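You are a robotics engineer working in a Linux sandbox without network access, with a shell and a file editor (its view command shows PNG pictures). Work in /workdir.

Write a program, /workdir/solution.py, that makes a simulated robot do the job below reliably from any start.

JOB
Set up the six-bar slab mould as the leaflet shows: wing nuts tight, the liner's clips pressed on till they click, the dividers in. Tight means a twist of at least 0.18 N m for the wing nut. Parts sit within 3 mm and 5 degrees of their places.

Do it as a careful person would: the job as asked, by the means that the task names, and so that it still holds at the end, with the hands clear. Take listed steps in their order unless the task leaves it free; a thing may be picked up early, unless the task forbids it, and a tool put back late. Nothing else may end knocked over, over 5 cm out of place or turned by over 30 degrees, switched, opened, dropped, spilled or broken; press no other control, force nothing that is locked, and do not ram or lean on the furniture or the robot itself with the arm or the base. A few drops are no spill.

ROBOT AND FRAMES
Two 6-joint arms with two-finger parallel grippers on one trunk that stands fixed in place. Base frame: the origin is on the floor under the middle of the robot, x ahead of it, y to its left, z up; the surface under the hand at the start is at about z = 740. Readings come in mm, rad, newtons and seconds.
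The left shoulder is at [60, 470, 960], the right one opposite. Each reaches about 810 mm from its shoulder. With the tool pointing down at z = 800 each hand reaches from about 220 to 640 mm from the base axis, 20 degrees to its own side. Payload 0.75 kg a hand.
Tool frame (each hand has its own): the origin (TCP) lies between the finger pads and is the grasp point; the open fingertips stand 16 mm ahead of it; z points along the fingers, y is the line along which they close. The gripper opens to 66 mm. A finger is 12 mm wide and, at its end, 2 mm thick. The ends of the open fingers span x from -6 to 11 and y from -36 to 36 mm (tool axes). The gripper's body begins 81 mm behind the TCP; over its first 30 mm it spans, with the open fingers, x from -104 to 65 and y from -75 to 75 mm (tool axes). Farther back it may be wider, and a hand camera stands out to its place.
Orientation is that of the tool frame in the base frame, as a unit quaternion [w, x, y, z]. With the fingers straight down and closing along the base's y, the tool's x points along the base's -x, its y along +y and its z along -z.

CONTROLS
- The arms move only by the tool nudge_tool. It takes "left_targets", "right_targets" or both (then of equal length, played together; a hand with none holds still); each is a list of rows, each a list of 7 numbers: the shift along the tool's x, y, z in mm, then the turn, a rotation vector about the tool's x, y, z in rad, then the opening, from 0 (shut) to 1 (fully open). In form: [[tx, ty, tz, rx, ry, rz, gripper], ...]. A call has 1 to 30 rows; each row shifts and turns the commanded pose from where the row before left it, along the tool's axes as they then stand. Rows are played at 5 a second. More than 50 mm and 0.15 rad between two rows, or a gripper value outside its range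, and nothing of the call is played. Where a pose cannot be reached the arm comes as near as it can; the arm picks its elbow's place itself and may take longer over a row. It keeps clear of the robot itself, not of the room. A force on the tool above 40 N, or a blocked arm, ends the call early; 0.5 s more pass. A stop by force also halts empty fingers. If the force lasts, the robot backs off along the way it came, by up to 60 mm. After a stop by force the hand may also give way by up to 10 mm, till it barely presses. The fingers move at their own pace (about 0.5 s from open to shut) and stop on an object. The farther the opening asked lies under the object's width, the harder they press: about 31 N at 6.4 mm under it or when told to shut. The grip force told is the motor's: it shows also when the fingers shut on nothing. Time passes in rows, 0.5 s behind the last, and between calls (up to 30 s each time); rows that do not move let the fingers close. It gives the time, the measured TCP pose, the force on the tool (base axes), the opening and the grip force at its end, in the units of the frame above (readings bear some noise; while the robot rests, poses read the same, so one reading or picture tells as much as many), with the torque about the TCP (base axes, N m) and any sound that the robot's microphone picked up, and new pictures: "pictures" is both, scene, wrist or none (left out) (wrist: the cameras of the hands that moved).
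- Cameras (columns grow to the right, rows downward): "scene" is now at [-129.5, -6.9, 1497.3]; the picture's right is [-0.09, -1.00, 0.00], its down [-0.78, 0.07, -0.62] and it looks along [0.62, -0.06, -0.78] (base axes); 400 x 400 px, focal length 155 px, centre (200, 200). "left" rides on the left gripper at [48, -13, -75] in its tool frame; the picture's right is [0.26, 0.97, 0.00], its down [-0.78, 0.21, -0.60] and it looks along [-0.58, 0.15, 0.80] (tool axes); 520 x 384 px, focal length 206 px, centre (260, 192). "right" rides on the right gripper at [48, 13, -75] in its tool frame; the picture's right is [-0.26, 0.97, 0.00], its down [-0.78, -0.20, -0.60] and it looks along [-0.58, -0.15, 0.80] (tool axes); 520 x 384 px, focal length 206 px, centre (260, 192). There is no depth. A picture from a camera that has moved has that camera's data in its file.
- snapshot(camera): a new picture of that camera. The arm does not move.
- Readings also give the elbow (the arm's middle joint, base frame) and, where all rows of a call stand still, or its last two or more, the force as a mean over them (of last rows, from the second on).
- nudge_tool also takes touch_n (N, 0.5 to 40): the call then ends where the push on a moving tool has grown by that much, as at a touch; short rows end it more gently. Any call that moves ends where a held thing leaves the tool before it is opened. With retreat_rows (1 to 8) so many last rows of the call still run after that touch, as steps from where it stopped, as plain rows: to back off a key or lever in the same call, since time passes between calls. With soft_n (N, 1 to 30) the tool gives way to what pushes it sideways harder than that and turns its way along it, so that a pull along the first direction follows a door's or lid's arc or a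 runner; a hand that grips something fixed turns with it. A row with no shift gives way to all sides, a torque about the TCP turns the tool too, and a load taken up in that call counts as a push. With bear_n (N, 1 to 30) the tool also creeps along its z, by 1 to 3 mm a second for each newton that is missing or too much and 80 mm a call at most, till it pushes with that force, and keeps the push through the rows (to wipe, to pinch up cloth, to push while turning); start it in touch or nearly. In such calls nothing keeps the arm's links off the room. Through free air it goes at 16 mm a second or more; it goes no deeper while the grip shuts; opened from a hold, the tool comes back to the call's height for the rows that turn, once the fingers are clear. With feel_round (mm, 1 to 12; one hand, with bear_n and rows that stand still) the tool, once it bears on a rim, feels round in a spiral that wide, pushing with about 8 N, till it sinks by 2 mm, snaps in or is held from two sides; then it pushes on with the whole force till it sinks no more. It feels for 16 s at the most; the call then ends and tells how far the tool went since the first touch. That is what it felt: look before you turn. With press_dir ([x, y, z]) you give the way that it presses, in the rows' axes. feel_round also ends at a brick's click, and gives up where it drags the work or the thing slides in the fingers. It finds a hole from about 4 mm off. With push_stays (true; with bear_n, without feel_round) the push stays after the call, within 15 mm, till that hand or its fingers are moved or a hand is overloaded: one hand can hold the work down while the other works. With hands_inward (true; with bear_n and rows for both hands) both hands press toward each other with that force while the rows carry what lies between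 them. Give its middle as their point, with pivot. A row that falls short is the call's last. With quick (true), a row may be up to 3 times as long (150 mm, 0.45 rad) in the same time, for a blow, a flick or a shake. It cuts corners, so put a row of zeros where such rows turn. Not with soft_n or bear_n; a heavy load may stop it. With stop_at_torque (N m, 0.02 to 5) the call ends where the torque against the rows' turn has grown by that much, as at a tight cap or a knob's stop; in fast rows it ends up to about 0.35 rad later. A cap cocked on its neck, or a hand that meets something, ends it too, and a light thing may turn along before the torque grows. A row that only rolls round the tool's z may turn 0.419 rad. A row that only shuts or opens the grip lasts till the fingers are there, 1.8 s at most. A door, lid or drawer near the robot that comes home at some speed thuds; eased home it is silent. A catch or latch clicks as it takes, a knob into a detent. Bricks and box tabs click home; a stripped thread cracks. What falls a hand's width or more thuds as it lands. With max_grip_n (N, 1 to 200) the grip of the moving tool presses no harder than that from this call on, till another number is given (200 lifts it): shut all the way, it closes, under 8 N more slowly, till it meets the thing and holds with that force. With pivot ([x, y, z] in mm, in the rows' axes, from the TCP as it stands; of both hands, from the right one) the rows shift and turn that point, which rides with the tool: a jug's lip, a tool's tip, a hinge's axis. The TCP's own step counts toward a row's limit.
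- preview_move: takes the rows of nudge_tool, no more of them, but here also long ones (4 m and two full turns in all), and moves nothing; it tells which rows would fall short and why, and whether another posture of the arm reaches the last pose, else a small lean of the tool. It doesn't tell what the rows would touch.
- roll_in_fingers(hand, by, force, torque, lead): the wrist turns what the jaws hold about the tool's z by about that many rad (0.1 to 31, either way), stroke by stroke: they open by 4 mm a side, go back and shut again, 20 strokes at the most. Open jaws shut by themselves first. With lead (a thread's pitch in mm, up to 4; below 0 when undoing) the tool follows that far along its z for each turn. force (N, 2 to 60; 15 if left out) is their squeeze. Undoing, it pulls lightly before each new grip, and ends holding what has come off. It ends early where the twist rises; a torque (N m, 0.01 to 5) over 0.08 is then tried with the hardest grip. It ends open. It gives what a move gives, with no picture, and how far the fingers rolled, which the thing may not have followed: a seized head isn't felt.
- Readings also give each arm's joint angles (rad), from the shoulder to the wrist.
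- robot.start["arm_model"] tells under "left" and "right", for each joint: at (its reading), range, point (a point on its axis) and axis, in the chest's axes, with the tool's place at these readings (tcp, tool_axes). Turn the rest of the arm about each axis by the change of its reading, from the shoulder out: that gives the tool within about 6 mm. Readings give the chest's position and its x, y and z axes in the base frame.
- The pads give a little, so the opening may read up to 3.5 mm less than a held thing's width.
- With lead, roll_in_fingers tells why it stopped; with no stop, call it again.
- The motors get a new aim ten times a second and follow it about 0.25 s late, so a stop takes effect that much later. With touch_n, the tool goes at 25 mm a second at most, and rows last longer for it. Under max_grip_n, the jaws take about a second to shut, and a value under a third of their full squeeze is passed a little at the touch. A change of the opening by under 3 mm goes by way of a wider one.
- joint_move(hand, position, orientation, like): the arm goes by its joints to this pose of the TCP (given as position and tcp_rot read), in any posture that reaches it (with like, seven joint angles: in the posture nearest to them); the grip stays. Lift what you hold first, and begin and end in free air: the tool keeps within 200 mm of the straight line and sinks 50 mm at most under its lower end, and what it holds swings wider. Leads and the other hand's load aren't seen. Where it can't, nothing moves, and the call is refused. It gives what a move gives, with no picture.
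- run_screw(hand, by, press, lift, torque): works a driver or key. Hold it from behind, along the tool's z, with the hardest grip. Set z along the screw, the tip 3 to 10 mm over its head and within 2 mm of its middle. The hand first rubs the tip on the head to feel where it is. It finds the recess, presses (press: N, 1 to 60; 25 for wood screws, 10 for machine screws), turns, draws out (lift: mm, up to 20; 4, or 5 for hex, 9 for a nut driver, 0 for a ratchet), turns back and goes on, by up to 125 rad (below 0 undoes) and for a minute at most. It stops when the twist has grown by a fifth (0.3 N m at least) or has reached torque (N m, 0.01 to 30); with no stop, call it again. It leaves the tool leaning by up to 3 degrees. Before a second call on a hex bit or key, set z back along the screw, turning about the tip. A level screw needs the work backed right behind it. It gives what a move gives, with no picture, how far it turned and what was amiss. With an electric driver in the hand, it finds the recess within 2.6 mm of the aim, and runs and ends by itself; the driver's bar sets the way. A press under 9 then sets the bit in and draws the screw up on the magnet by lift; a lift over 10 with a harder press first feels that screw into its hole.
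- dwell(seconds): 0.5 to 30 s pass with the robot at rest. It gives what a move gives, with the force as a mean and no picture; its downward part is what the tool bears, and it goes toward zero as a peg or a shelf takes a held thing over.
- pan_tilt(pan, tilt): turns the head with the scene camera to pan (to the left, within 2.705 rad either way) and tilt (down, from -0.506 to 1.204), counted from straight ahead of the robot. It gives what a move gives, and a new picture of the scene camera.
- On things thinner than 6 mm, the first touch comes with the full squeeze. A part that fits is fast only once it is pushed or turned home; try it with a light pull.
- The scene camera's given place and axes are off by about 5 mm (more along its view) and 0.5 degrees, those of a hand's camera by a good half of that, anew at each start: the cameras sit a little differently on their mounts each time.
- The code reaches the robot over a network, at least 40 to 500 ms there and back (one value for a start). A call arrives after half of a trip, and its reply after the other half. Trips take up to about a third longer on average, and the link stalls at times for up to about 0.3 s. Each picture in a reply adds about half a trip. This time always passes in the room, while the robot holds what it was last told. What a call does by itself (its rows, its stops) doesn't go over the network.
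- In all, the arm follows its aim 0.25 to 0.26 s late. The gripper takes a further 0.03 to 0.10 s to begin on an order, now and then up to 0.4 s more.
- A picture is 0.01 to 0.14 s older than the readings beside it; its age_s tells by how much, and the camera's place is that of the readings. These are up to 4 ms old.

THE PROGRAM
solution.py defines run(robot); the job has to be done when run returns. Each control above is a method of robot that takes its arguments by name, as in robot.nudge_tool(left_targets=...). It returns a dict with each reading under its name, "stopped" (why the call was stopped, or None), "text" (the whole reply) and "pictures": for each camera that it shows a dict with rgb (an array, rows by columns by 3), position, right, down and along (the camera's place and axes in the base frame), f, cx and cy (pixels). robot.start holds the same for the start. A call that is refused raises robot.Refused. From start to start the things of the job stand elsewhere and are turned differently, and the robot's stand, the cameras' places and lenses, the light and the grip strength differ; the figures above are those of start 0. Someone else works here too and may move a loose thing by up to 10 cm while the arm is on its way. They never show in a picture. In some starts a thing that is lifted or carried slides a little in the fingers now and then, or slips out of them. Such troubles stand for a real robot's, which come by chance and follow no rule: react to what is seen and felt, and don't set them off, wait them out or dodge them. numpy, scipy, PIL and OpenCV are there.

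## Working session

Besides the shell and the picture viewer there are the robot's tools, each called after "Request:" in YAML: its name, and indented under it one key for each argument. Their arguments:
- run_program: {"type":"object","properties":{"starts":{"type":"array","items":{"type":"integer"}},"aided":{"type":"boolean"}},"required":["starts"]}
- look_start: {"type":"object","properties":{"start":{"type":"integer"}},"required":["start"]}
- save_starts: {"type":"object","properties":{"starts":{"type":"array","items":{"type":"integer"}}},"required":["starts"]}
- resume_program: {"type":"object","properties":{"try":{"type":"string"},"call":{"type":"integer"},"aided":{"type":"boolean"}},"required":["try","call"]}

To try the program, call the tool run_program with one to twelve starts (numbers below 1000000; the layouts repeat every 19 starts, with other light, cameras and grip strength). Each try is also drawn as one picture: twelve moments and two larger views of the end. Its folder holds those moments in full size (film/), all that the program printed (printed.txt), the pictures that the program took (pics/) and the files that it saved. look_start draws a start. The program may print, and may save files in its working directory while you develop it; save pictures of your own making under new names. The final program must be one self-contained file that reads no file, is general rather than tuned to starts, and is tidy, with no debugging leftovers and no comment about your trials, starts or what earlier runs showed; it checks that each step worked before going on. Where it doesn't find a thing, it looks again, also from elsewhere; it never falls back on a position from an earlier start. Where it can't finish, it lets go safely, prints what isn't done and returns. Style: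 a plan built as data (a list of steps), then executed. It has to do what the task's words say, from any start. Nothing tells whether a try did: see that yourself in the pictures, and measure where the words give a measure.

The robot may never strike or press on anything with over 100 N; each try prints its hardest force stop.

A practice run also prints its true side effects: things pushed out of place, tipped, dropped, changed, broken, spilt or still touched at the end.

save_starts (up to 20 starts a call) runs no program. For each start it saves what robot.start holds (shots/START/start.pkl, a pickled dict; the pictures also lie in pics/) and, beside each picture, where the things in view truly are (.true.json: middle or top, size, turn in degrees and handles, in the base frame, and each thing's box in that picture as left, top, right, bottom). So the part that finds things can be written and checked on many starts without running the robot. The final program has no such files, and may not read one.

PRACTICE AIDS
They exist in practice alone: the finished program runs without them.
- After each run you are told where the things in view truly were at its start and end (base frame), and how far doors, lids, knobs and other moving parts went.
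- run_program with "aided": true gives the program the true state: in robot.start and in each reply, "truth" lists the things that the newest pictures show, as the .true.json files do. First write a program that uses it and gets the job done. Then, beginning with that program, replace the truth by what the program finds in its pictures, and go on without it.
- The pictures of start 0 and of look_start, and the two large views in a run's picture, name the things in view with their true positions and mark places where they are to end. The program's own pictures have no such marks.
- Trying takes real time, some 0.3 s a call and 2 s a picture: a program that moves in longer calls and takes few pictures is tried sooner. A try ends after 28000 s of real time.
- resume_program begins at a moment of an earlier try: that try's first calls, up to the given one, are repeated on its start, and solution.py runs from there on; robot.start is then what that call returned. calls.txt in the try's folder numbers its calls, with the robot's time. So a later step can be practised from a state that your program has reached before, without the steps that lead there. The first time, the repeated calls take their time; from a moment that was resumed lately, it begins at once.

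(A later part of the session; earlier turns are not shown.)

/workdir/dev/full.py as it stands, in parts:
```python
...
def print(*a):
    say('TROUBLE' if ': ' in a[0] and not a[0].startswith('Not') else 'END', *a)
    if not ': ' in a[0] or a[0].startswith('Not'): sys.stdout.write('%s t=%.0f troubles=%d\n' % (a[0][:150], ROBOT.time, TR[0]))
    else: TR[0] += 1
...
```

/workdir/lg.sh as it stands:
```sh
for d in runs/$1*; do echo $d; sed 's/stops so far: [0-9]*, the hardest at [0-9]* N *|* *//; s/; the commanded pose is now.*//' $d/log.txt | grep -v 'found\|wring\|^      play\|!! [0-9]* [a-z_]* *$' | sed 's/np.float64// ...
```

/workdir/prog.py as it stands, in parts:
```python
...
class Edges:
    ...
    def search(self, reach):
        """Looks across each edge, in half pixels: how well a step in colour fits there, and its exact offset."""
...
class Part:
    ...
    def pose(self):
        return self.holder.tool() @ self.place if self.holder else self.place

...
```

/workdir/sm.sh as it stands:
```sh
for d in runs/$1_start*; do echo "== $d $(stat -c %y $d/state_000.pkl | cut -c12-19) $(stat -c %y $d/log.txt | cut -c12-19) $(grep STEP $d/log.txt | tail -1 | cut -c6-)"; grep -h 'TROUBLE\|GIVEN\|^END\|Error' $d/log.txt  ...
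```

```bash
cd /workdir && t(){ awk '/STEP tighten/{f=1} f' runs/$1/log.txt | sed 's/array//g; s/np.float64//g; s/; the commanded pose.*//; s/nudge_tool stopped in//' | cut -c1-150; }; t 051_start42 | head -75
```

```text
STEP tighten the near left wing nut [84 204s cpu 55 mem 416]
  [85 208s] nut 88.7 122 [-0.2 -0.2 7.4] 61.0 (([-33., 129.,  92.]), -119.0, 0)
  [85 208s] lag 21.0
  [86 210s] nut 82.0 135 [ 0.3 -0.1 7.4] 60.6 (([-33., 129.,  92.]), -119.0, 0)
  [86 210s] lag -0.5
  [87 213s] stroke left 6.0 12.6 11.2 lean 0.2 300 [-0. 0.1 0.3] (([-33., 129.,  92.]), -117.0, 0)
  [88 218s] turn 20 -8.0 [0.12, 0.07, 0.07, 0.12, 0.07, 0.07, 0.12, 0.07, 0.07, 0.12, 0.07, 0.07, 0.12, 0.07, 0.07, 0.12, 0.07, 0.07, 0.12, 0.07, 0.07
  [91 225s] nut 86.7 132 [ 0.1 -0.1 7.3] 124.8 (([-34., 129.,  91.]), -55.0, 0)
  [91 225s] lag 3.9
  [92 228s] stroke left 5.2 12.6 11.9 lean 10.2 325 [-0.2 -0.3 0.2] (([-34., 129.,  91.]), -55.0, 0)
  [93 233s] turn 22 -4.8 [0.09, 0.0, 0.06, 0.09, 0.0, 0.06, 0.09, 0.0, 0.06, 0.09, 0.0, 0.06, 0.09, 0.0, 0.06, 0.09, 0.0, 0.06, 0.09, 0.0, 0.06, 0.09,
  [96 240s] nut 81.3 149 [-0.4 -0.5 6.1] 162.7 (([-34., 129.,  90.]), -18.0, 0)
  [96 240s] lag 2.6
  [97 243s] stroke left 4.3 35 31.7 lean 0.2 285 [-0.6 -0.4 -2. ] (([-34., 129.,  90.]), -17.0, 0)
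  [98 248s] turn 19 -10.1 [0.15, 0.07, 0.09, 0.15, 0.07, 0.09, 0.15, 0.07, 0.09, 0.15, 0.07, 0.09, 0.15, 0.07, 0.09, 0.15, 0.07, 0.09, 0.15, 0.07, 0.0
  [101 255s] nut 82.1 135 [-0.2 -0. 4.1] 57.1 (([-35., 129.,  89.]), 57.0, 0)
  [101 255s] lag -0.6
  [102 258s] stroke left 3.5 12.6 11.3 lean 9.7 300 [ 2.6 -0.4 -1. ] (([-35., 129.,  89.]), 58.0, 0)
  [103 263s] turn 20 -6.3 [0.12, 0.04, 0.07, 0.12, 0.04, 0.07, 0.12, 0.04, 0.07, 0.12, 0.04, 0.07, 0.12, 0.04, 0.07, 0.12, 0.04, 0.07, 0.12, 0.04, 0.0
  [106 270s] nut 87.4 136 [-0.1 0.4 3.3] 120.6 (([-35., 129.,  88.]), 121.0, 0)
  [106 270s] lag 3.4
  [107 273s] stroke left 2.7 12.6 11.9 lean 9.6 325 [ 1.6 0.3 -0.7] (([-35., 129.,  88.]), 121.0, 0)
  [108 279s] turn 22 -6.1 [0.1, 0.03, 0.07, 0.1, 0.03, 0.07, 0.1, 0.03, 0.07, 0.1, 0.03, 0.07, 0.1, 0.03, 0.07, 0.1, 0.03, 0.07, 0.1, 0.03, 0.07, 0.1,
  [111 285s] nut 82.7 147 [-0.3 -0.8 4.9] 157.9 (([-35., 129.,  87.]), 157.0, 0)
  [111 285s] lag 2.5
  [112 289s] stroke left 1.8 35 31.9 lean 0.1 285 [ 0.4 -0.2 -1.2] (([-35., 129.,  87.]), 158.0, 0)
  [113 293s] turn 19 -7.8 [-0.2, 0.1, 0.08, -0.2, 0.1, 0.08, -0.2, 0.1, 0.08, -0.2, 0.1, 0.08, -0.2, 0.1, 0.08, -0.2, 0.1, 0.08, -0.2, 0.1, 0.08, -0.2
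  [116 300s] nut 86.8 135 [-0.1 -0.9 4.5] 52.5 (([-35., 129.,  86.]), -127.0, 0)
  [116 300s] lag -0.7
  [117 304s] stroke left 1.0 12.6 11.2 lean 0.2 290 [-0.4 0.2 -0.5] (([-34., 129.,  86.]), -123.0, 0)
  [119 312s] turn 34 -6.1 [0.03, 0.0, 0.06, 0.03, 0.0, 0.06, 0.03, 0.0, 0.06, 0.03, 0.0, 0.06, 0.03, 0.0, 0.06, 0.03, 0.0, 0.06, 0.03, 0.0, 0.06, 0.03
  [122 319s] nut 88.2 118 [0.5 0.3 2.2] 127.9 (([-34., 129.,  86.]), -52.0, 0)
  [122 319s] lag 5.0
  [123 322s] stroke left 0.2 12.6 11.9 lean 10.2 -5 [ 0.7 0.4 -0.3] (([-34., 129.,  86.]), -52.0, 0)
  [126 326s] nut 89.2 117 [0.2 0.1 2.4] 127.8 (([-34., 129.,  86.]), -52.0, 0)
  [126 326s] lag -0.1
  [127 329s] stroke left 0.2 12.6 11.2 lean 10.0 320 [0.4 0.5 1. ] (([-34., 129.,  86.]), -54.0, 0)
   !! 128  row 17 (left hand): the torque grew by the amount asked
      play 128 left 64 e [ -84.  160. -292.  213.  392. 4000.] w 11.5 [ 0.82  0.52  1.57  0.04  0.86 -2.94]
  [128 335s] turn 64 -7.4 [0.05, 0.04, 0.06, 0.05, 0.04, 0.06, 0.05, 0.04, 0.06, 0.05, 0.04, 0.06, 0.05, 0.04, 0.06, 0.05, 0.04, 0.06, 0.05, 0.04, 0.0
  [130 337s] turn 1 -35.1 [0.03, 0.11, 0.34, 0.03, 0.11, 0.34, 0.03, 0.11, 0.34, 0.03, 0.11, 0.34, 0.03, 0.11, 0.34, 0.03, 0.11, 0.34, 0.03, 0.11, 0.3
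  [131 338s] turn 1 -43.7 [0.0, -0.16, 0.47, 0.0, -0.16, 0.47, 0.0, -0.16, 0.47, 0.0, -0.16, 0.47, 0.0, -0.16, 0.47, 0.0, -0.16, 0.47, 0.0, -0.16, 0.4
  [132 339s] turn 1 -42.5 [-0.17, -0.04, 0.48, -0.17, -0.04, 0.48, -0.17, -0.04, 0.48, -0.17, -0.04, 0.48, -0.17, -0.04, 0.48, -0.17, -0.04, 0.48, -0.
  [133 340s] turn 1 -46.5 [-0.05, -0.2, 0.51, -0.05, -0.2, 0.51, -0.05, -0.2, 0.51, -0.05, -0.2, 0.51, -0.05, -0.2, 0.51, -0.05, -0.2, 0.51, -0.05, -0
  [136 345s] nut 88.6 139 [-1.2 -0.4 1.5] 35.6 (([-34., 129.,  86.]), -145.0, 0)
STEP start the near right wing nut [136 345s cpu 62 mem 416]
  [138 354s] inspect (93.31509661886265, ([-69., 419.,   9.]), (31.0), (1.0)) (([-69., 418.,   9.]), 31.0, 0)
  [142 363s] took wing nut [ 1. -1.] left w 12.6 11.9 True lean 40.6 [-0.2 -0.5 2.3]
  [143 365s] approach left early 0.0 lean 40.0 cost 0.6
  [146 376s] align [-0.5 0.6 -0.1] [0.5 0.7 0.2] 0
  [149 381s] pull 3.0 91.2 [-0.7 -0.5 9.3]
STEP tighten the near right wing nut [153 385s cpu 70 mem 416]
  [155 392s] nut 87.3 145 [-0.6 -0.2 6.5] -101.2 (([ -35., -127.,   91.]), 79.0, 0)
  [155 392s] lag -21.2
  [156 395s] nut 80.9 150 [-1.1 0.3 4.7] -100.1 (([ -35., -127.,   91.]), 79.0, 0)
  [156 395s] lag 1.0
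  [157 398s] stroke right 6.1 35 33.5 lean 0.2 290 [-0.4 0. 0.4] (([ -35., -127.,   91.]), 80.0, 0)
  [158 402s] turn 20 -10.8 [-0.07, -0.19, 0.11, -0.07, -0.19, 0.11, -0.07, -0.19, 0.11, -0.07, -0.19, 0.11, -0.07, -0.19, 0.11, -0.07, -0.19, 0.11, -0
  [161 409s] nut 93.2 119 [-0.1 -0. 6.9] 150.4 (([ -34., -127.,   91.]), 151.0, 0)
  [161 409s] lag -0.1
  [162 412s] stroke right 5.3 12.6 11.3 lean 10.2 300 [-0.3 -0.6 -1. ] (([ -34., -128.,   91.]), 153.0, 0)
  [163 417s] turn 20 -1.1 [0.1, 0.14, 0.04, 0.1, 0.14, 0.04, 0.1, 0.14, 0.04, 0.1, 0.14, 0.04, 0.1, 0.14, 0.04, 0.1, 0.14, 0.04, 0.1, 0.14, 0.04, 0.1,
  [166 425s] nut 90.3 128 [-0.5 0. 3.7] -144.5 (([ -34., -128.,   90.]), -145.0, 0)
  [166 425s] lag 4.9
  [167 428s] stroke right 4.5 12.6 11.9 lean 0.1 325 [-0.3 0.1 -0.6] (([ -34., -128.,   90.]), -145.0, 0)
  [168 433s] turn 22 -8.7 [0.1, -0.08, 0.09, 0.1, -0.08, 0.09, 0.1, -0.08, 0.09, 0.1, -0.08, 0.09, 0.1, -0.08, 0.09, 0.1, -0.08, 0.09, 0.1, -0.08, 0.0
  [171 440s] nut 88.0 146 [ 0.4 -0.5 5.6] -109.5 (([ -35., -128.,   89.]), -109.0, 0)
  [171 440s] lag -0.2
  [172 444s] stroke right 3.6 35 33.5 lean 10.1 285 [ 1.1 -0.4 -0.2] (([ -35., -128.,   89.]), -109.0, 0)
  [173 448s] turn 19 -6.4 [0.06, 0.23, 0.1, 0.06, 0.23, 0.1, 0.06, 0.23, 0.1, 0.06, 0.23, 0.1, 0.06, 0.23, 0.1, 0.06, 0.23, 0.1, 0.06, 0.23, 0.1, 0.06
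  [176 455s] nut 88.8 123 [ 0.3 -0.3 4.7] 146.4 (([ -35., -128.,   88.]), -33.0, 0)
  [176 455s] lag 0.7
  [177 458s] stroke right 2.8 12.6 11.3 lean 9.9 295 [ 0.7 -0.3 -0.4] (([ -35., -128.,   88.]), -33.0, 0)
  [178 463s] turn 20 -7.7 [-0.06, 0.06, 0.08, -0.06, 0.06, 0.08, -0.06, 0.06, 0.08, -0.06, 0.06, 0.08, -0.06, 0.06, 0.08, -0.06, 0.06, 0.08, -0.06, 0.
  [181 470s] nut 88.2 132 [-0.4 0.1 1.9] -144.9 (([ -35., -128.,   87.]), 35.0, 0)
```

```bash
cd /workdir && cat > tn.py <<'E'
import re,sys
on=False
for l in open('runs/%s/log.txt'%sys.argv[1]):
    on|=l.startswith('STEP tighten')
    if not on or re.search(r'\] (nut|lag) ',l) and not (' lag ' in l and abs(float(l.split()[-1]))>8): continue
    l=re.sub(r'\[(\S+, \S+, \S+), (?:\1, )*\1\]',r'[\1]',l); l=re.sub(r'array|np.float64|; the commanded pose.*|nudge_tool stopped in','',l)
    print(l.rstrip()[:int(sys.argv[2]) if len(sys.argv)>2 else 135])
E
python3 tn.py 051_start45 | head -100
```

```text
STEP tighten the far left wing nut [100 246s cpu 57 mem 413]
  [102 251s] stroke left 6.0 12.6 11.5 lean 36.1 55 [-0. -0.1 -0.1] (([114., 129.,  91.]), 138.0, 0)
  [103 252s] turn 4 0.5 [0.06, -0.03, 0.03] [-6.4, 1.1, 0.0] 11.5 [-0.5 0.3 -0. ]
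  [107 261s] stroke left 5.8 35 33.2 lean 42.0 85 [-1. 0. 0.1] (([113., 129.,  91.]), 83.0, 0)
  [108 263s] turn 6 -5.7 [0.0, -0.09, 0.17] [-6.2, 0.2, 0.2] 32.5 [ 2.7 -0.4 2.4]
  [112 272s] stroke left 5.6 12.6 11.5 lean 42.3 105 [ 3.2 -0.4 -0.3] (([113., 129.,  91.]), -2.0, 0)
  [113 274s] turn 7 -10.3 [-0.04, 0.02, 0.12] [-2.8, -1.6, 2.7] 11.5 [ 2.9 -3.7 8.4]
  [117 282s] stroke left 5.3 35 33.6 lean 35.9 65 [-1.3 0.2 0.2] (([113., 129.,  91.]), -105.0, 0)
  [118 284s] turn 5 -3.8 [0.05, -0.04, 0.09] [-5.8, 0.2, 1.6] 33.6 [ 3.3 -0.8 5.7]
  [122 292s] stroke left 5.2 12.6 11.9 lean 36.0 90 [ 0.8 0.1 -0.5] (([113., 129.,  91.]), -169.0, 0)
  [123 294s] turn 6 -0.8 [0.0, 0.0, 0.01] [-5.2, 0.4, 0.6] 11.9 [ 0.8 -1.1 1.5]
  [127 303s] stroke left 4.9 35 33.6 lean 42.3 100 [ 0.5 0.2 -0.1] (([113., 129.,  90.]), 105.0, 0)
  [128 306s] turn 7 -11.0 [-0.09, 0.04, 0.1] [-8.6, 0.8, -0.4] 33.6 [-0. -1.1 -0.4]
  [132 314s] stroke left 4.7 12.6 11.9 lean 36.0 85 [ 0.7 -0.1 -0.4] (([113., 129.,  90.]), 7.0, 0)
  [133 316s] turn 6 2.8 [0.02, -0.08, 0.03] [-6.6, 2.2, 1.3] 11.5 [-0.4 0.6 0.3]
  [136 322s] lag 17.6
  [138 328s] stroke left 4.4 35 33.2 lean 42.0 110 [0.5 0.6 0.3] (([113., 129.,  90.]), -58.0, 0)
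  [139 330s] turn 8 -11.8 [-0.1, 0.03, 0.12] [-7.0, -0.4, -0.6] 32.9 [ 1.6 -1.3 2.5]
  [143 339s] stroke left 4.1 12.6 11.9 lean 35.8 95 [ 0.2 -0. -1.4] (([114., 129.,  90.]), -165.0, 0)
  [144 341s] turn 7 -0.4 [0.06, 0.01, 0.01] [-6.6, 0.9, 0.7] 11.9 [-0. -1.5 0.8]
  [148 350s] stroke left 3.9 35 33.6 lean 42.0 95 [-1.4 -0.3 0.4] (([113., 129.,  89.]), 108.0, 0)
  [149 352s] turn 7 3.8 [0.16, -0.02, 0.0] [-8.1, 2.2, -0.6] 32.5 [-0.9 -0.1 -1.8]
  [153 361s] stroke left 3.6 12.6 11.9 lean 36.1 95 [ 0.5 0. -0.2] (([113., 129.,  89.]), 15.0, 0)
  [154 363s] turn 7 -1.7 [0.05, -0.01, 0.04] [-6.0, 1.0, 0.4] 11.9 [ 1.4 -1.4 2.9]
  [158 372s] stroke left 3.4 35 33.6 lean 35.9 90 [0.8 0.1 0.4] (([113., 129.,  89.]), -77.0, 0)
  [159 374s] turn 6 6.7 [0.07, -0.18, 0.07] [-6.2, 0.4, 0.9] 33.6 [ 2. -1.6 4.1]
  [163 382s] stroke left 3.1 12.6 11.9 lean 36.3 95 [ 2.6 -0.1 1.2] (([113., 129.,  89.]), -166.0, 0)
  [164 385s] turn 7 -4.9 [-0.08, -0.05, 0.09] [-6.6, 0.8, 1.6] 11.5 [ 2.8 -3.2 7.4]
  [167 390s] lag 19.2
  [169 395s] stroke left 2.9 35 32.9 lean 42.2 105 [ 1.3 0.3 -1.1] (([113., 129.,  88.]), 118.0, 0)
  [170 398s] turn 7 1.7 [0.05, -0.14, 0.12] [-7.7, 1.1, -0.9] 32.2 [ 0.2 -2.3 -0.4]
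  [174 406s] stroke left 2.6 12.6 11.9 lean 36.0 95 [ 0.6 -0. -0.7] (([113., 129.,  88.]), 15.0, 0)
  [175 409s] turn 7 1.1 [0.03, -0.06, 0.04] [-5.1, 0.3, 2.6] 11.5 [ 3.3 -3.8 7. ]
  [178 414s] lag 19.6
  [180 420s] stroke left 2.3 35 32.5 lean 42.1 105 [ 1.2 -0.1 -1. ] (([113., 129.,  88.]), -62.0, 0)
  [181 422s] turn 7 -5.1 [0.06, -0.04, 0.12] [-9.0, 1.1, 0.7] 32.2 [-0.8 -2.6 -0.8]
  [185 431s] stroke left 2.0 12.6 11.9 lean 35.9 95 [ 0.9 -0.5 -1.3] (([113., 129.,  88.]), -166.0, 0)
  [186 433s] turn 7 1.1 [0.08, -0.06, 0.05] [-4.0, -0.3, 3.4] 11.5 [ 4.5 -3.5 9.5]
  [189 439s] lag 20.2
  [191 444s] stroke left 1.8 35 32.5 lean 42.1 105 [ 0.8 -0.2 -0.9] (([113., 129.,  87.]), 120.0, 0)
  [192 447s] turn 7 -8.2 [0.08, 0.01, 0.12] [-10.2, 0.9, 1.4] 32.2 [-0.3 -3. 0.9]
  [196 456s] stroke left 1.5 12.6 11.9 lean 36.1 95 [ 1. -0.3 -0.1] (([113., 129.,  87.]), 17.0, 0)
  [197 458s] turn 7 -0.9 [0.05, -0.01, 0.03] [-8.5, 2.6, 1.3] 11.9 [-0.8 -2. 1. ]
  [200 464s] lag 12.8
  [201 467s] stroke left 1.2 35 33.6 lean 42.0 105 [ 0.7 -0.4 0. ] (([113., 129.,  87.]), -66.0, 0)
  [202 469s] turn 7 -1.9 [0.06, 0.02, 0.02] [-7.7, 3.0, 2.2] 33.6 [-0.9 -1.2 0.5]
  [206 478s] stroke left 0.9 12.6 11.9 lean 35.9 90 [-0. -0.5 1. ] (([113., 129.,  87.]), -169.0, 0)
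  [207 480s] turn 6 0.1 [0.0, -0.04, 0.03] [-7.2, 1.7, 0.3] 11.5 [ 0.6 -1.8 2.9]
  [210 486s] lag 20.4
  [212 492s] stroke left 0.7 35 32.5 lean 42.2 105 [ 1.7 -0.5 -0.3] (([113., 129.,  86.]), 123.0, 0)
  [213 495s] turn 12 1.8 [0.0, -0.12, 0.09] [-9.9, 3.1, 1.0] 32.2 [-1.2 -1.4 1.7]
  [216 501s] lag 8.3
  [217 504s] stroke left 0.4 12.6 11.9 lean 42.1 105 [1.6 0.1 0.8] (([113., 129.,  86.]), 24.0, 0)
  [218 509s] turn 21 -4.8 [-0.08, -0.03, 0.08] [-9.9, 2.6, 2.1] 11.9 [-0.8 -0.6 1.6]
  [222 518s] stroke left 0.1 35 33.6 lean 35.9 90 [ 1. -0.3 0.7] (([113., 129.,  86.]), -78.0, 0)
  [223 523s] turn 18 3.5 [0.04, -0.1, 0.04] [-10.3, 3.1, 0.8] 33.6 [-0.1 -1.1 0.7]
  [227 532s] stroke left -0.1 12.6 11.9 lean 36.1 90 [ 1.4 -0.2 1. ] (([113., 129.,  86.]), -168.0, 0)
   !! 228  row 15 (left hand): the torque grew by the amount asked
      play 228 left 18 e [  48. -160.  314.  -66. -325.  286.] w 11.5 [ 0.34  1.07  0.66  0.62  1.08 -1.23]
  [228 536s] turn 18 10.3 [0.13, 0.08, -0.13] [4.3, -1.0, 3.3] 11.5 [-1.5 -1.8 1.4]
  [230 538s] turn 1 -11.4 [-0.1, -0.19, 0.24] [-9.5, 2.8, 0.4] 11.5 [-0.4 -1.2 1.5]
  [231 540s] turn 1 -17.1 [0.05, -0.09, 0.3] [-10.0, 2.0, 1.5] 11.5 [-0.4 -1.3 1.5]
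  [232 541s] turn 1 -21.4 [0.17, -0.07, 0.37] [-10.5, 2.5, 0.9] 11.9 [-0.3 -1.4 1.4]
  [233 542s] turn 1 -25.4 [0.02, -0.04, 0.36] [-12.1, 2.9, 2.0] 12.2 [-0.6 -1.7 1.5]
  [236 548s] lag 25.6
  [238 554s] stroke left -0.4 12.6 11.9 lean 36.1 50 [ 1.7 -0.4 0.7] (([115., 129.,  86.]), 129.0, 0)
   !! 239  row 10 (left hand): the torque grew by the amount asked
  [239 558s] turn 10 -7.4 [0.1, -0.04, 0.15] [7.8, -3.5, 2.9] 11.9 [ 0.7 -0.8 1.9]
  [243 564s] lag 48.3
  [245 570s] stroke left -0.5 12.6 11.5 lean 35.8 50 [ 1.3 -0. 0.8] (([115., 129.,  86.]), 129.0, 0)
   !! 246  row 10 (left hand): the torque grew by the amount asked
      play 246 left 10 e [  4. -21.  41.  13. -37.  13.] w 11.5
  [246 573s] turn 10 0.5 [0.12, -0.1, 0.1] [8.2, -1.8, 2.9] 11.5 [-0.4 -2.4 1.6]
  [250 579s] lag 47.7
  [252 585s] stroke left -0.6 12.6 11.5 lean 36.0 50 [1.6 0.6 0.7] (([114., 128.,  86.]), 129.0, 0)
   !! 253  row 10 (left hand): the torque grew by the amount asked
  [253 588s] turn 10 -3.1 [0.07, -0.07, 0.11] [7.4, -2.5, 3.6] 11.5 [-0.1 -3.5 1.7]
  [257 595s] lag 47.3
  [259 600s] stroke left -0.8 12.6 11.9 lean 36.1 50 [ 1.1 -0.2 0.8] (([115., 128.,  86.]), 129.0, 0)
   !! 260  row 10 (left hand): the torque grew by the amount asked
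  [260 604s] turn 10 -7.0 [0.14, -0.05, 0.16] [6.9, -1.1, 3.4] 11.9 [ 0.5 -1.1 1.6]
  [264 611s] lag 47.7
  [266 616s] stroke left -0.9 12.6 11.5 lean 35.9 50 [0.4 0.5 1. ] (([115., 127.,  86.]), 130.0, 0)
   !! 267  row 10 (left hand): the torque grew by the amount asked
  [267 620s] turn 10 2.5 [0.13, -0.12, 0.09] [8.2, -1.8, 2.5] 11.9 [ 0.2 -2.1 1.4]
  [271 626s] lag 47.2
  [273 632s] stroke left -1.0 12.6 11.9 lean 36.0 50 [ 0.3 -0.5 1.1] (([115., 128.,  86.]), 128.0, 0)
   !! 274  row 10 (left hand): the torque grew by the amount asked
  [274 636s] turn 10 -0.4 [0.16, -0.04, 0.07] [8.8, -2.3, 3.8] 11.5 [ 0.2 -1.7 1.4]
  [278 642s] lag 47.5
  [280 647s] stroke left -1.2 12.6 11.9 lean 36.1 50 [1.5 0.3 0.7] (([115., 127.,  86.]), 127.0, 0)
   !! 281  row 10 (left hand): the torque grew by the amount asked
  [281 651s] turn 10 1.8 [0.11, -0.09, 0.07] [8.0, -2.2, 3.2] 11.5 [ 0.2 -2.8 1.6]
  [285 657s] lag 49.0
  [287 662s] stroke left -1.3 12.6 11.9 lean 36.0 50 [ 1.1 -0.1 1.3] (([115., 127.,  86.]), 127.0, 0)
   !! 288  row 10 (left hand): the torque grew by the amount asked
      play 288 left 10 e [  2. -23.  43.  11. -36.  13.] w 11.5
  [288 666s] turn 10 -4.6 [-0.08, -0.1, 0.12] [8.6, -2.7, 2.5] 11.5 [-0. -1.5 2. ]
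  [292 672s] lag 47.6
  [294 678s] stroke left -1.4 12.6 11.5 lean 36.0 50 [ 0.8 -0.1 1.4] (([115., 127.,  86.]), 127.0, 0)
```

```bash
cd /workdir && python3 tn.py 051_start49 | head -60; python3 tn.py 051_start43 | grep -B3 -A7 '!!'; python3 tn.py 051_start42 | tail -12
```

```text
STEP tighten the far left wing nut [80 196s cpu 58 mem 416]
  [81 199s] lag 19.3
  [83 206s] stroke left 5.9 12.6 11.4 lean 36.0 95 [ 0.2 -0.2 -0.4] (([113., 128.,  92.]), -27.0, 0)
  [84 208s] turn 7 -9.8 [-0.02, 0.0, 0.12] [-10.3, 4.2, 0.6] 11.4 [ 0.5 -0.1 -0.1]
  [88 217s] stroke left 5.6 12.6 11.4 lean 36.0 135 [ 0.3 -0.5 0.5] (([114., 128.,  91.]), -125.0, 0)
  [89 220s] turn 9 -8.7 [0.08, 0.04, 0.07] [-10.4, 4.4, 1.3] 11.4 [-0.1 0.2 0.3]
  [93 228s] stroke left 5.3 35 33.4 lean 29.9 105 [-0.9 -0.5 -0.9] (([115., 129.,  91.]), 102.0, 0)
  [94 230s] turn 7 5.6 [0.03, -0.16, 0.02] [-9.2, 3.9, 0.0] 33.4 [-0.4 0.6 -1.8]
  [98 239s] stroke left 5.0 12.6 11.4 lean 30.1 120 [ 0.1 -0.3 -0.5] (([114., 129.,  91.]), 1.0, 0)
  [99 242s] turn 8 -4.3 [0.06, -0.05, 0.07] [-10.8, 3.6, 0.8] 11.4 [-0.8 -0. -0.5]
  [103 250s] stroke left 4.6 12.6 11.4 lean 29.8 135 [-0.3 -0. -0.9] (([114., 129.,  90.]), -122.0, 0)
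  [104 253s] turn 9 -3.8 [0.07, -0.1, 0.09] [-11.9, 4.2, 0.3] 11.4 [-0.4 -0.1 -1.4]
  [108 261s] stroke left 4.3 35 31.9 lean 29.8 110 [-1.6 -0.3 -3.2] (([113., 129.,  90.]), 102.0, 0)
  [109 264s] turn 8 14.8 [0.06, -0.35, 0.01] [-9.5, 3.1, -0.9] 31.5 [-0.2 -0.1 -3.9]
  [113 272s] stroke left 3.9 12.6 11.4 lean 29.9 115 [-0.2 -0.1 -1.5] (([113., 129.,  90.]), -4.0, 0)
  [114 275s] turn 8 -1.9 [0.11, -0.03, 0.03] [-8.6, 3.3, 0.1] 11.4 [ 0.1 -0.5 -1.8]
  [118 283s] stroke left 3.6 12.6 11.4 lean 35.9 135 [-0.6 0.1 -1.9] (([113., 129.,  89.]), -122.0, 0)
  [119 286s] turn 9 0.2 [-0.03, -0.06, 0.04] [-8.2, 2.0, 0.9] 11.4 [-0.1 -1.1 -1.5]
  [123 294s] stroke left 3.3 35 31.9 lean 29.9 110 [-1.2 0.1 -2.5] (([113., 129.,  89.]), 104.0, 0)
  [124 297s] turn 8 10.4 [-0.01, -0.36, 0.07] [-10.1, 3.0, 0.1] 31.9 [-0.1 -0.3 -3.1]
  [128 305s] stroke left 2.9 12.6 11.4 lean 29.9 115 [-0.7 0.4 -1.6] (([113., 129.,  89.]), -2.0, 0)
  [129 308s] turn 8 -6.2 [0.09, -0.14, 0.14] [-8.7, 2.5, 0.1] 11.4 [ 0.1 -0.3 -1.7]
  [133 316s] stroke left 2.6 12.6 11.4 lean 30.1 -5 [ 0.5 0.5 -1.6] (([113., 129.,  88.]), -120.0, 0)
  [137 323s] stroke left 2.6 12.6 11.4 lean 36.0 135 [ 0.1 0.7 -0.7] (([113., 129.,  88.]), -124.0, 0)
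  [138 326s] turn 9 -0.5 [-0.1, -0.11, 0.09] [-8.6, 2.6, 0.5] 11.4 [-0.4 -2.8 -0.6]
  [142 334s] stroke left 2.3 35 33.4 lean 29.9 110 [-1.3 0.7 -0.6] (([113., 129.,  88.]), 102.0, 0)
  [143 337s] turn 8 0.2 [0.06, -0.07, 0.03] [-8.2, 3.1, 0.9] 33.4 [ 0.3 0.2 -1.3]
  [147 345s] stroke left 1.9 12.6 11.4 lean 30.1 115 [-1.3 0.5 -0.2] (([113., 129.,  88.]), -2.0, 0)
  [148 348s] turn 8 -2.6 [0.02, -0.04, 0.05] [-7.1, 3.7, 0.7] 11.4 [ 0.4 0.4 -0.8]
  [152 356s] stroke left 1.6 12.6 11.4 lean 36.2 -5 [ 1.8 0.2 -1.2] (([113., 129.,  87.]), -119.0, 0)
  [156 363s] stroke left 1.6 12.6 11.4 lean 36.0 135 [ 2.2 -0.7 1.2] (([113., 129.,  87.]), -122.0, 0)
  [157 365s] turn 9 -11.7 [-0.02, 0.08, 0.09] [-10.8, 3.6, 2.5] 11.4 [-1.4 -1.8 1.8]
  [161 374s] stroke left 1.3 35 33.4 lean 30.0 110 [ 1.3 -0.5 -0. ] (([113., 129.,  87.]), 103.0, 0)
  [162 376s] turn 8 -9.2 [0.06, 0.04, 0.08] [-9.3, 2.8, 2.2] 33.4 [-1.1 -1.3 -0.3]
  [166 384s] stroke left 0.9 12.6 11.4 lean 30.0 115 [ 0.9 -0.8 -0.5] (([113., 129.,  87.]), -2.0, 0)
  [167 387s] turn 8 -2.1 [0.0, -0.05, 0.05] [-10.2, 3.9, 1.0] 11.4 [-1.4 -1.5 -0. ]
  [171 396s] stroke left 0.6 12.6 11.4 lean 36.6 -5 [ 2.4 -0.6 -0.9] (([113., 129.,  86.]), -118.0, 0)
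  [175 404s] stroke left 0.6 35 33.4 lean 29.6 70 [-2.1 -0.4 -0.8] (([113., 129.,  86.]), -118.0, 0)
  [176 406s] turn 8 -2.6 [0.05, -0.1, 0.08] [-11.0, 3.7, 0.7] 11.4 [0.7 2.4 0. ]
  [179 412s] lag -70.3
  [181 416s] stroke left 0.4 35 33.4 lean 30.0 110 [-0.6 -0.5 0.6] (([114., 129.,  86.]), 105.0, 0)
  [182 422s] turn 22 -6.8 [0.04, -0.16, 0.16] [-11.3, 4.5, -0.3] 33.4 [-0.8 0.2 -0.4]
  [186 431s] stroke left 0.1 12.6 11.4 lean 30.0 115 [-0.1 -0.2 1. ] (([115., 129.,  86.]), -1.0, 0)
   !! 187  row 19 (left hand): the torque grew by the amount asked
      play 187 left 23 e [  43. -213.  416.  -44. -411.  377.] w 11.4 [ 0.4   1.06  0.64  0.48  1.31 -1.37]
  [187 438s] turn 23 10.8 [0.02, 0.04, -0.14] [3.9, -1.0, 3.6] 11.4 [-2.1 -1.5 0.8]
  [189 440s] turn 1 -26.1 [0.14, -0.14, 0.39] [-9.0, 2.7, 1.8] 12.2 [-1.1 -1.5 0.9]
  [190 441s] turn 1 -32.8 [0.24, -0.01, 0.4] [-6.7, 1.6, 1.8] 12.9 [-1.3 -1.7 1. ]
  [191 442s] turn 1 -37.4 [0.12, -0.15, 0.51] [-12.5, 3.9, 1.4] 13.3 [-1.6 -1.7 1. ]
  [192 443s] turn 1 -46.2 [0.08, -0.09, 0.57] [-13.0, 4.5, 1.6] 13.7 [-1.9 -2. 0.9]
END The mould is set up.
  [112 277s] stroke left 1.9 12.6 12.2 lean 10.0 325 [-0.7 -0.1 -0.2] (([-33., 129.,  87.]), 131.0, 0)
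  [113 282s] turn 22 -11.0 [0.04, 0.04, 0.12] [4.2, -4.6, -1.6] 12.2 [ 0.7 -0.4 -1. ]
  [117 292s] stroke left 1.0 35 31.7 lean 0.1 285 [-0.3 -0. -1.7] (([-33., 129.,  86.]), 169.0, 0)
   !! 118  row 26 (left hand): the torque grew by the amount asked
      play 118 left 33 e [ -2.   5.  -1.   1.  -1. 783.] w 31.7 [ 0.71  0.65  1.32 -0.06  1.16 -2.9 ]
  [118 298s] turn 33 7.8 [0.17, 0.04, -0.07] [-1.1, 1.6, -0.7] 31.7 [ 0.7 0.6 -1.9]
  [120 300s] turn 1 -10.5 [0.02, 0.09, 0.11] [7.7, -6.2, -3.8] 31.7 [ 0.6 0.5 -2. ]
  [121 302s] turn 1 -5.1 [0.04, -0.05, 0.05] [1.0, -1.4, -5.3] 31.7 [-0.1 0.2 -1.8]
  [122 303s] turn 1 -10.9 [0.1, -0.06, 0.11] [2.8, -5.2, -6.5] 31.7 [-0.1 0.1 -1.7]
  [123 304s] turn 1 -10.5 [0.04, -0.15, 0.1] [-0.8, -0.2, -6.6] 31.7 [-0.4 -0. -1.5]
  [127 314s] stroke left 0.3 12.6 11.2 lean 10.0 325 [-0.4 -0.1 -0.4] (([-34., 129.,  86.]), -87.0, 0)
   !! 128  row 30 (left hand): the torque grew by the amount asked
      play 128 left 65 e [ -27.  245. -446.   79.  559. 3106.] w 11.5 [ 0.73  0.55  1.53 -0.11  0.89 -2.92]
  [128 325s] turn 65 -13.9 [0.07, -0.02, 0.13] [1.6, -0.3, -0.8] 11.5 [ 0.6 -0.4 -0.9]
  [130 327s] turn 1 -32.7 [0.04, 0.07, 0.34] [0.2, -1.0, -3.3] 12.2 [-1.5 0.7 -0.8]
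  [131 328s] turn 1 -39.5 [0.02, 0.06, 0.41] [1.4, -0.1, -5.2] 12.5 [-0.6 0.4 -0.8]
  [132 329s] turn 1 -37.5 [0.03, 0.12, 0.4] [0.8, -0.3, -5.3] 12.5 [-0.1 0.4 -0.6]
  [133 330s] turn 1 -45.6 [0.03, -0.01, 0.46] [7.3, -6.9, -3.0] 12.8 [ 0.1 0.7 -0.8]
STEP start the near right wing nut [136 335s cpu 60 mem 414]
--
  [198 501s] stroke right 0.9 35 33.6 lean 10.2 305 [ 0.4 -1. 0.2] (([ -35., -128.,   86.]), -95.0, 0)
  [200 511s] turn 41 -13.0 [0.06, 0.19, 0.16] [5.6, 3.8, -1.8] 33.6 [-0.2 -1.2 -0.6]
  [204 521s] stroke right 0.1 12.6 11.5 lean 0.0 295 [-0.6 -0.6 -0. ] (([ -35., -128.,   86.]), -39.0, 0)
   !! 205  row 12 (right hand): the torque grew by the amount asked
      play 205 right 59 e [   -6.    -0.     1.    -6.     8. -4157.] w 10.9 [ 0.75  0.75  1.14 -0.    1.27  2.95]
  [205 526s] turn 59 -6.0 [0.05, -0.03, 0.06] [-2.5, -2.1, 0.3] 10.9 [ 1.6 -4.7 -0.2]
  [207 528s] turn 1 -30.0 [-0.01, 0.02, 0.3] [3.9, 0.5, -1.9] 11.2 [ 1.3 -4.5 -0.3]
  [208 529s] turn 1 -32.9 [-0.12, 0.04, 0.33] [-2.2, -5.9, -1.6] 11.2 [ 1.3 -4.2 -0.1]
  [209 530s] turn 1 -40.5 [0.05, 0.14, 0.4] [-7.0, -8.4, 2.9] 11.2 [ 1. -4.3 -0. ]
  [210 531s] turn 1 -42.4 [0.06, 0.09, 0.42] [-8.0, -11.1, 3.0] 11.5 [ 0.7 -4.3 -0.2]
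  [211 532s] turn 1 -36.2 [-0.2, 0.19, 0.36] [-1.6, -4.2, 0.7] 12.2 [ 0.7 -3.6 -0.2]
  [183 478s] turn 22 -8.7 [0.02, -0.1, 0.09] [-0.4, -1.0, -4.7] 11.9 [-0.3 0.7 -0.8]
  [187 488s] stroke right 1.1 35 33.5 lean 9.9 285 [ 0.9 -0.1 -0.4] (([ -34., -128.,   86.]), 71.0, 0)
  [188 495s] turn 30 -3.6 [0.09, 0.28, 0.08] [4.2, 2.5, -1.8] 33.4 [-0.6 -1.2 -1.4]
  [192 505s] stroke right 0.3 12.6 11.3 lean 10.0 295 [ 0.4 -0.2 0.1] (([ -35., -128.,   86.]), 149.0, 0)
   !! 193  row 24 (right hand): the torque grew by the amount asked
      play 193 right 59 e [   41.   207.  -369.  -110.   502. -3081.] w 11.4 [0.74 0.42 1.75 0.03 0.8  2.94]
  [193 514s] turn 59 3.4 [-0.07, 0.06, -0.04] [1.7, 2.0, 0.7] 11.4 [1.8 2.9 0.2]
  [195 516s] turn 1 -35.8 [-0.01, -0.09, 0.38] [-4.0, -4.9, 0.5] 11.8 [0.6 0.3 0.1]
  [196 517s] turn 1 -40.0 [-0.04, -0.19, 0.44] [-4.3, -4.8, 1.0] 12.1 [0.8 0.6 0.1]
  [197 518s] turn 1 -44.3 [-0.11, 0.01, 0.46] [6.0, 5.6, -2.5] 12.2 [1. 0.5 0.1]
  [198 519s] turn 1 -50.0 [-0.21, -0.07, 0.54] [7.7, 6.3, -1.4] 12.4 [1. 0.3 0.1]
END The mould is set up.
```

```bash
cd /workdir && grep -n -B12 -A8 '40 N' runs/051_start45/log.txt | sed -E 's/(\[[^]]{0,40})[^]]{60,}\]/\1]/' | cut -c1-220 | head -50; sh sm.sh 051 | cut -c1-150
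```

```text
21-  [39 127s] took long wall [1. 1.] right w 18 17.5 True lean 29.6 [-0.9 0. -0.5]
22-  [44 142s] jump right long wall 49.8 154 75.5 152 [-1.35 0.07 2.85 -0.01 0.02 -0. ]
23-  [49 151s] took long wall [29. -0.] left w 62 61.6 True lean 61.7 [ 0.1 0.9 -0.4]
24-  [52 154s] approach left early 55.0 lean 89.8 cost 4.3
25-  [55 168s] watcher 2
26-  [61 173s] align [0.5 0.5 0.7] [0.9 0.5 0.9] 0
27-  [64 176s] depth [[ 0.9 0.5 61.8] [-0. 0.5 62.3]] 0
28-  [67 178s] depth [[ 0.4 0.2 53.7] [-0.5 0.2 54.5]] 0
29-  [68 180s] down [[ 1. 0.7 54.5] [ 0.9 0.7 53.5]]
30-  [73 183s] left at [[ 1. 1.2 -0.1] [-0. 1.2 0.3]] 0 (array([114.,   1.,  45.]), -90.0, 180)
31-STEP start the far left wing nut [73 183s cpu 45 mem 413]
32-  [75 194s] inspect (89.2161813292338, array([-176.,  356.,   -0.]), np.float64(92.0), np.float64(0.0)) (array([-176.,  356.,    0.]), 91.0, 0)
33:   !! 79 nudge_tool stopped in row 1 (left hand): the force on the tool passed its limit at 40 N (the readings are from after the stop); the commanded pose is now the measured one
34:TROUBLE start the far left wing nut: the left arm was stopped: stopped in row 1 (left hand): the force on the tool passed its limit at 40 N (the readings are from after the stop); the commanded pose is now the measure
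35-STEP start the far left wing nut [82 206s cpu 52 mem 413]
36-  [84 215s] inspect (90.01035326532404, array([ 12., 405.,   9.]), np.float64(-33.0), np.float64(1.0)) (array([ 12., 404.,   9.]), 147.0, 0)
37-  [88 225s] took wing nut [2. 2.] left w 12.6 11.9 True lean 31.8 [-0.9 -0.6 1.6]
38-  [89 226s] approach left early 0.0 lean 30.4 cost 0.1
39-  [93 236s] align [-0.1 0.1 -0.8] [0.2 0.1 0.8] 0
40-  [96 241s] pull 2.5 90.6 [-1.4 0.3 8. ]
41-STEP tighten the far left wing nut [100 246s cpu 57 mem 413]
42-  [101 248s] nut 78.3 132 [-0.2 0. 6.4] -47.1 (array([114., 129.,  91.]), 133.0, 0)
== runs/051_start38 13:42:54 13:50:47 tighten the far left wing nut [169 432s cpu 90 mem 413]
      1 tighten the far left wing nut: the wing nut is not down yet
      1 tighten the far left wing nut: the wing nut does not come down
      1 GIVEN UP tighten the far left wing nut
      1 END The mould is set up.
== runs/051_start39 13:42:53 13:52:08 tighten the far left wing nut [218 503s cpu 108 mem 418]
      2 tighten the far left wing nut: the wing nut does not come down
      1 GIVEN UP tighten the far left wing nut
      1 END The mould is set up.
== runs/051_start42 13:42:54 13:53:40 tighten the near right wing nut [153 385s cpu 70 mem 416]
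      1 END The mould is set up.
== runs/051_start43 13:43:13 13:54:15 tighten the near right wing nut [165 403s cpu 73 mem 414]
      1 END The mould is set up.
== runs/051_start45 13:42:54 13:57:41 tighten the far left wing nut [340 778s cpu 92 mem 413]
      1 start the far left wing nut: the left arm was stopped: stopped in row 1 (left hand): the force on the tool passed its limit at 40 N (the readi
      1 tighten the far left wing nut: the wing nut does not come down
== runs/051_start49 13:43:15 13:52:17 tighten the far left wing nut [80 196s cpu 58 mem 416]
      1 END The mould is set up.
```

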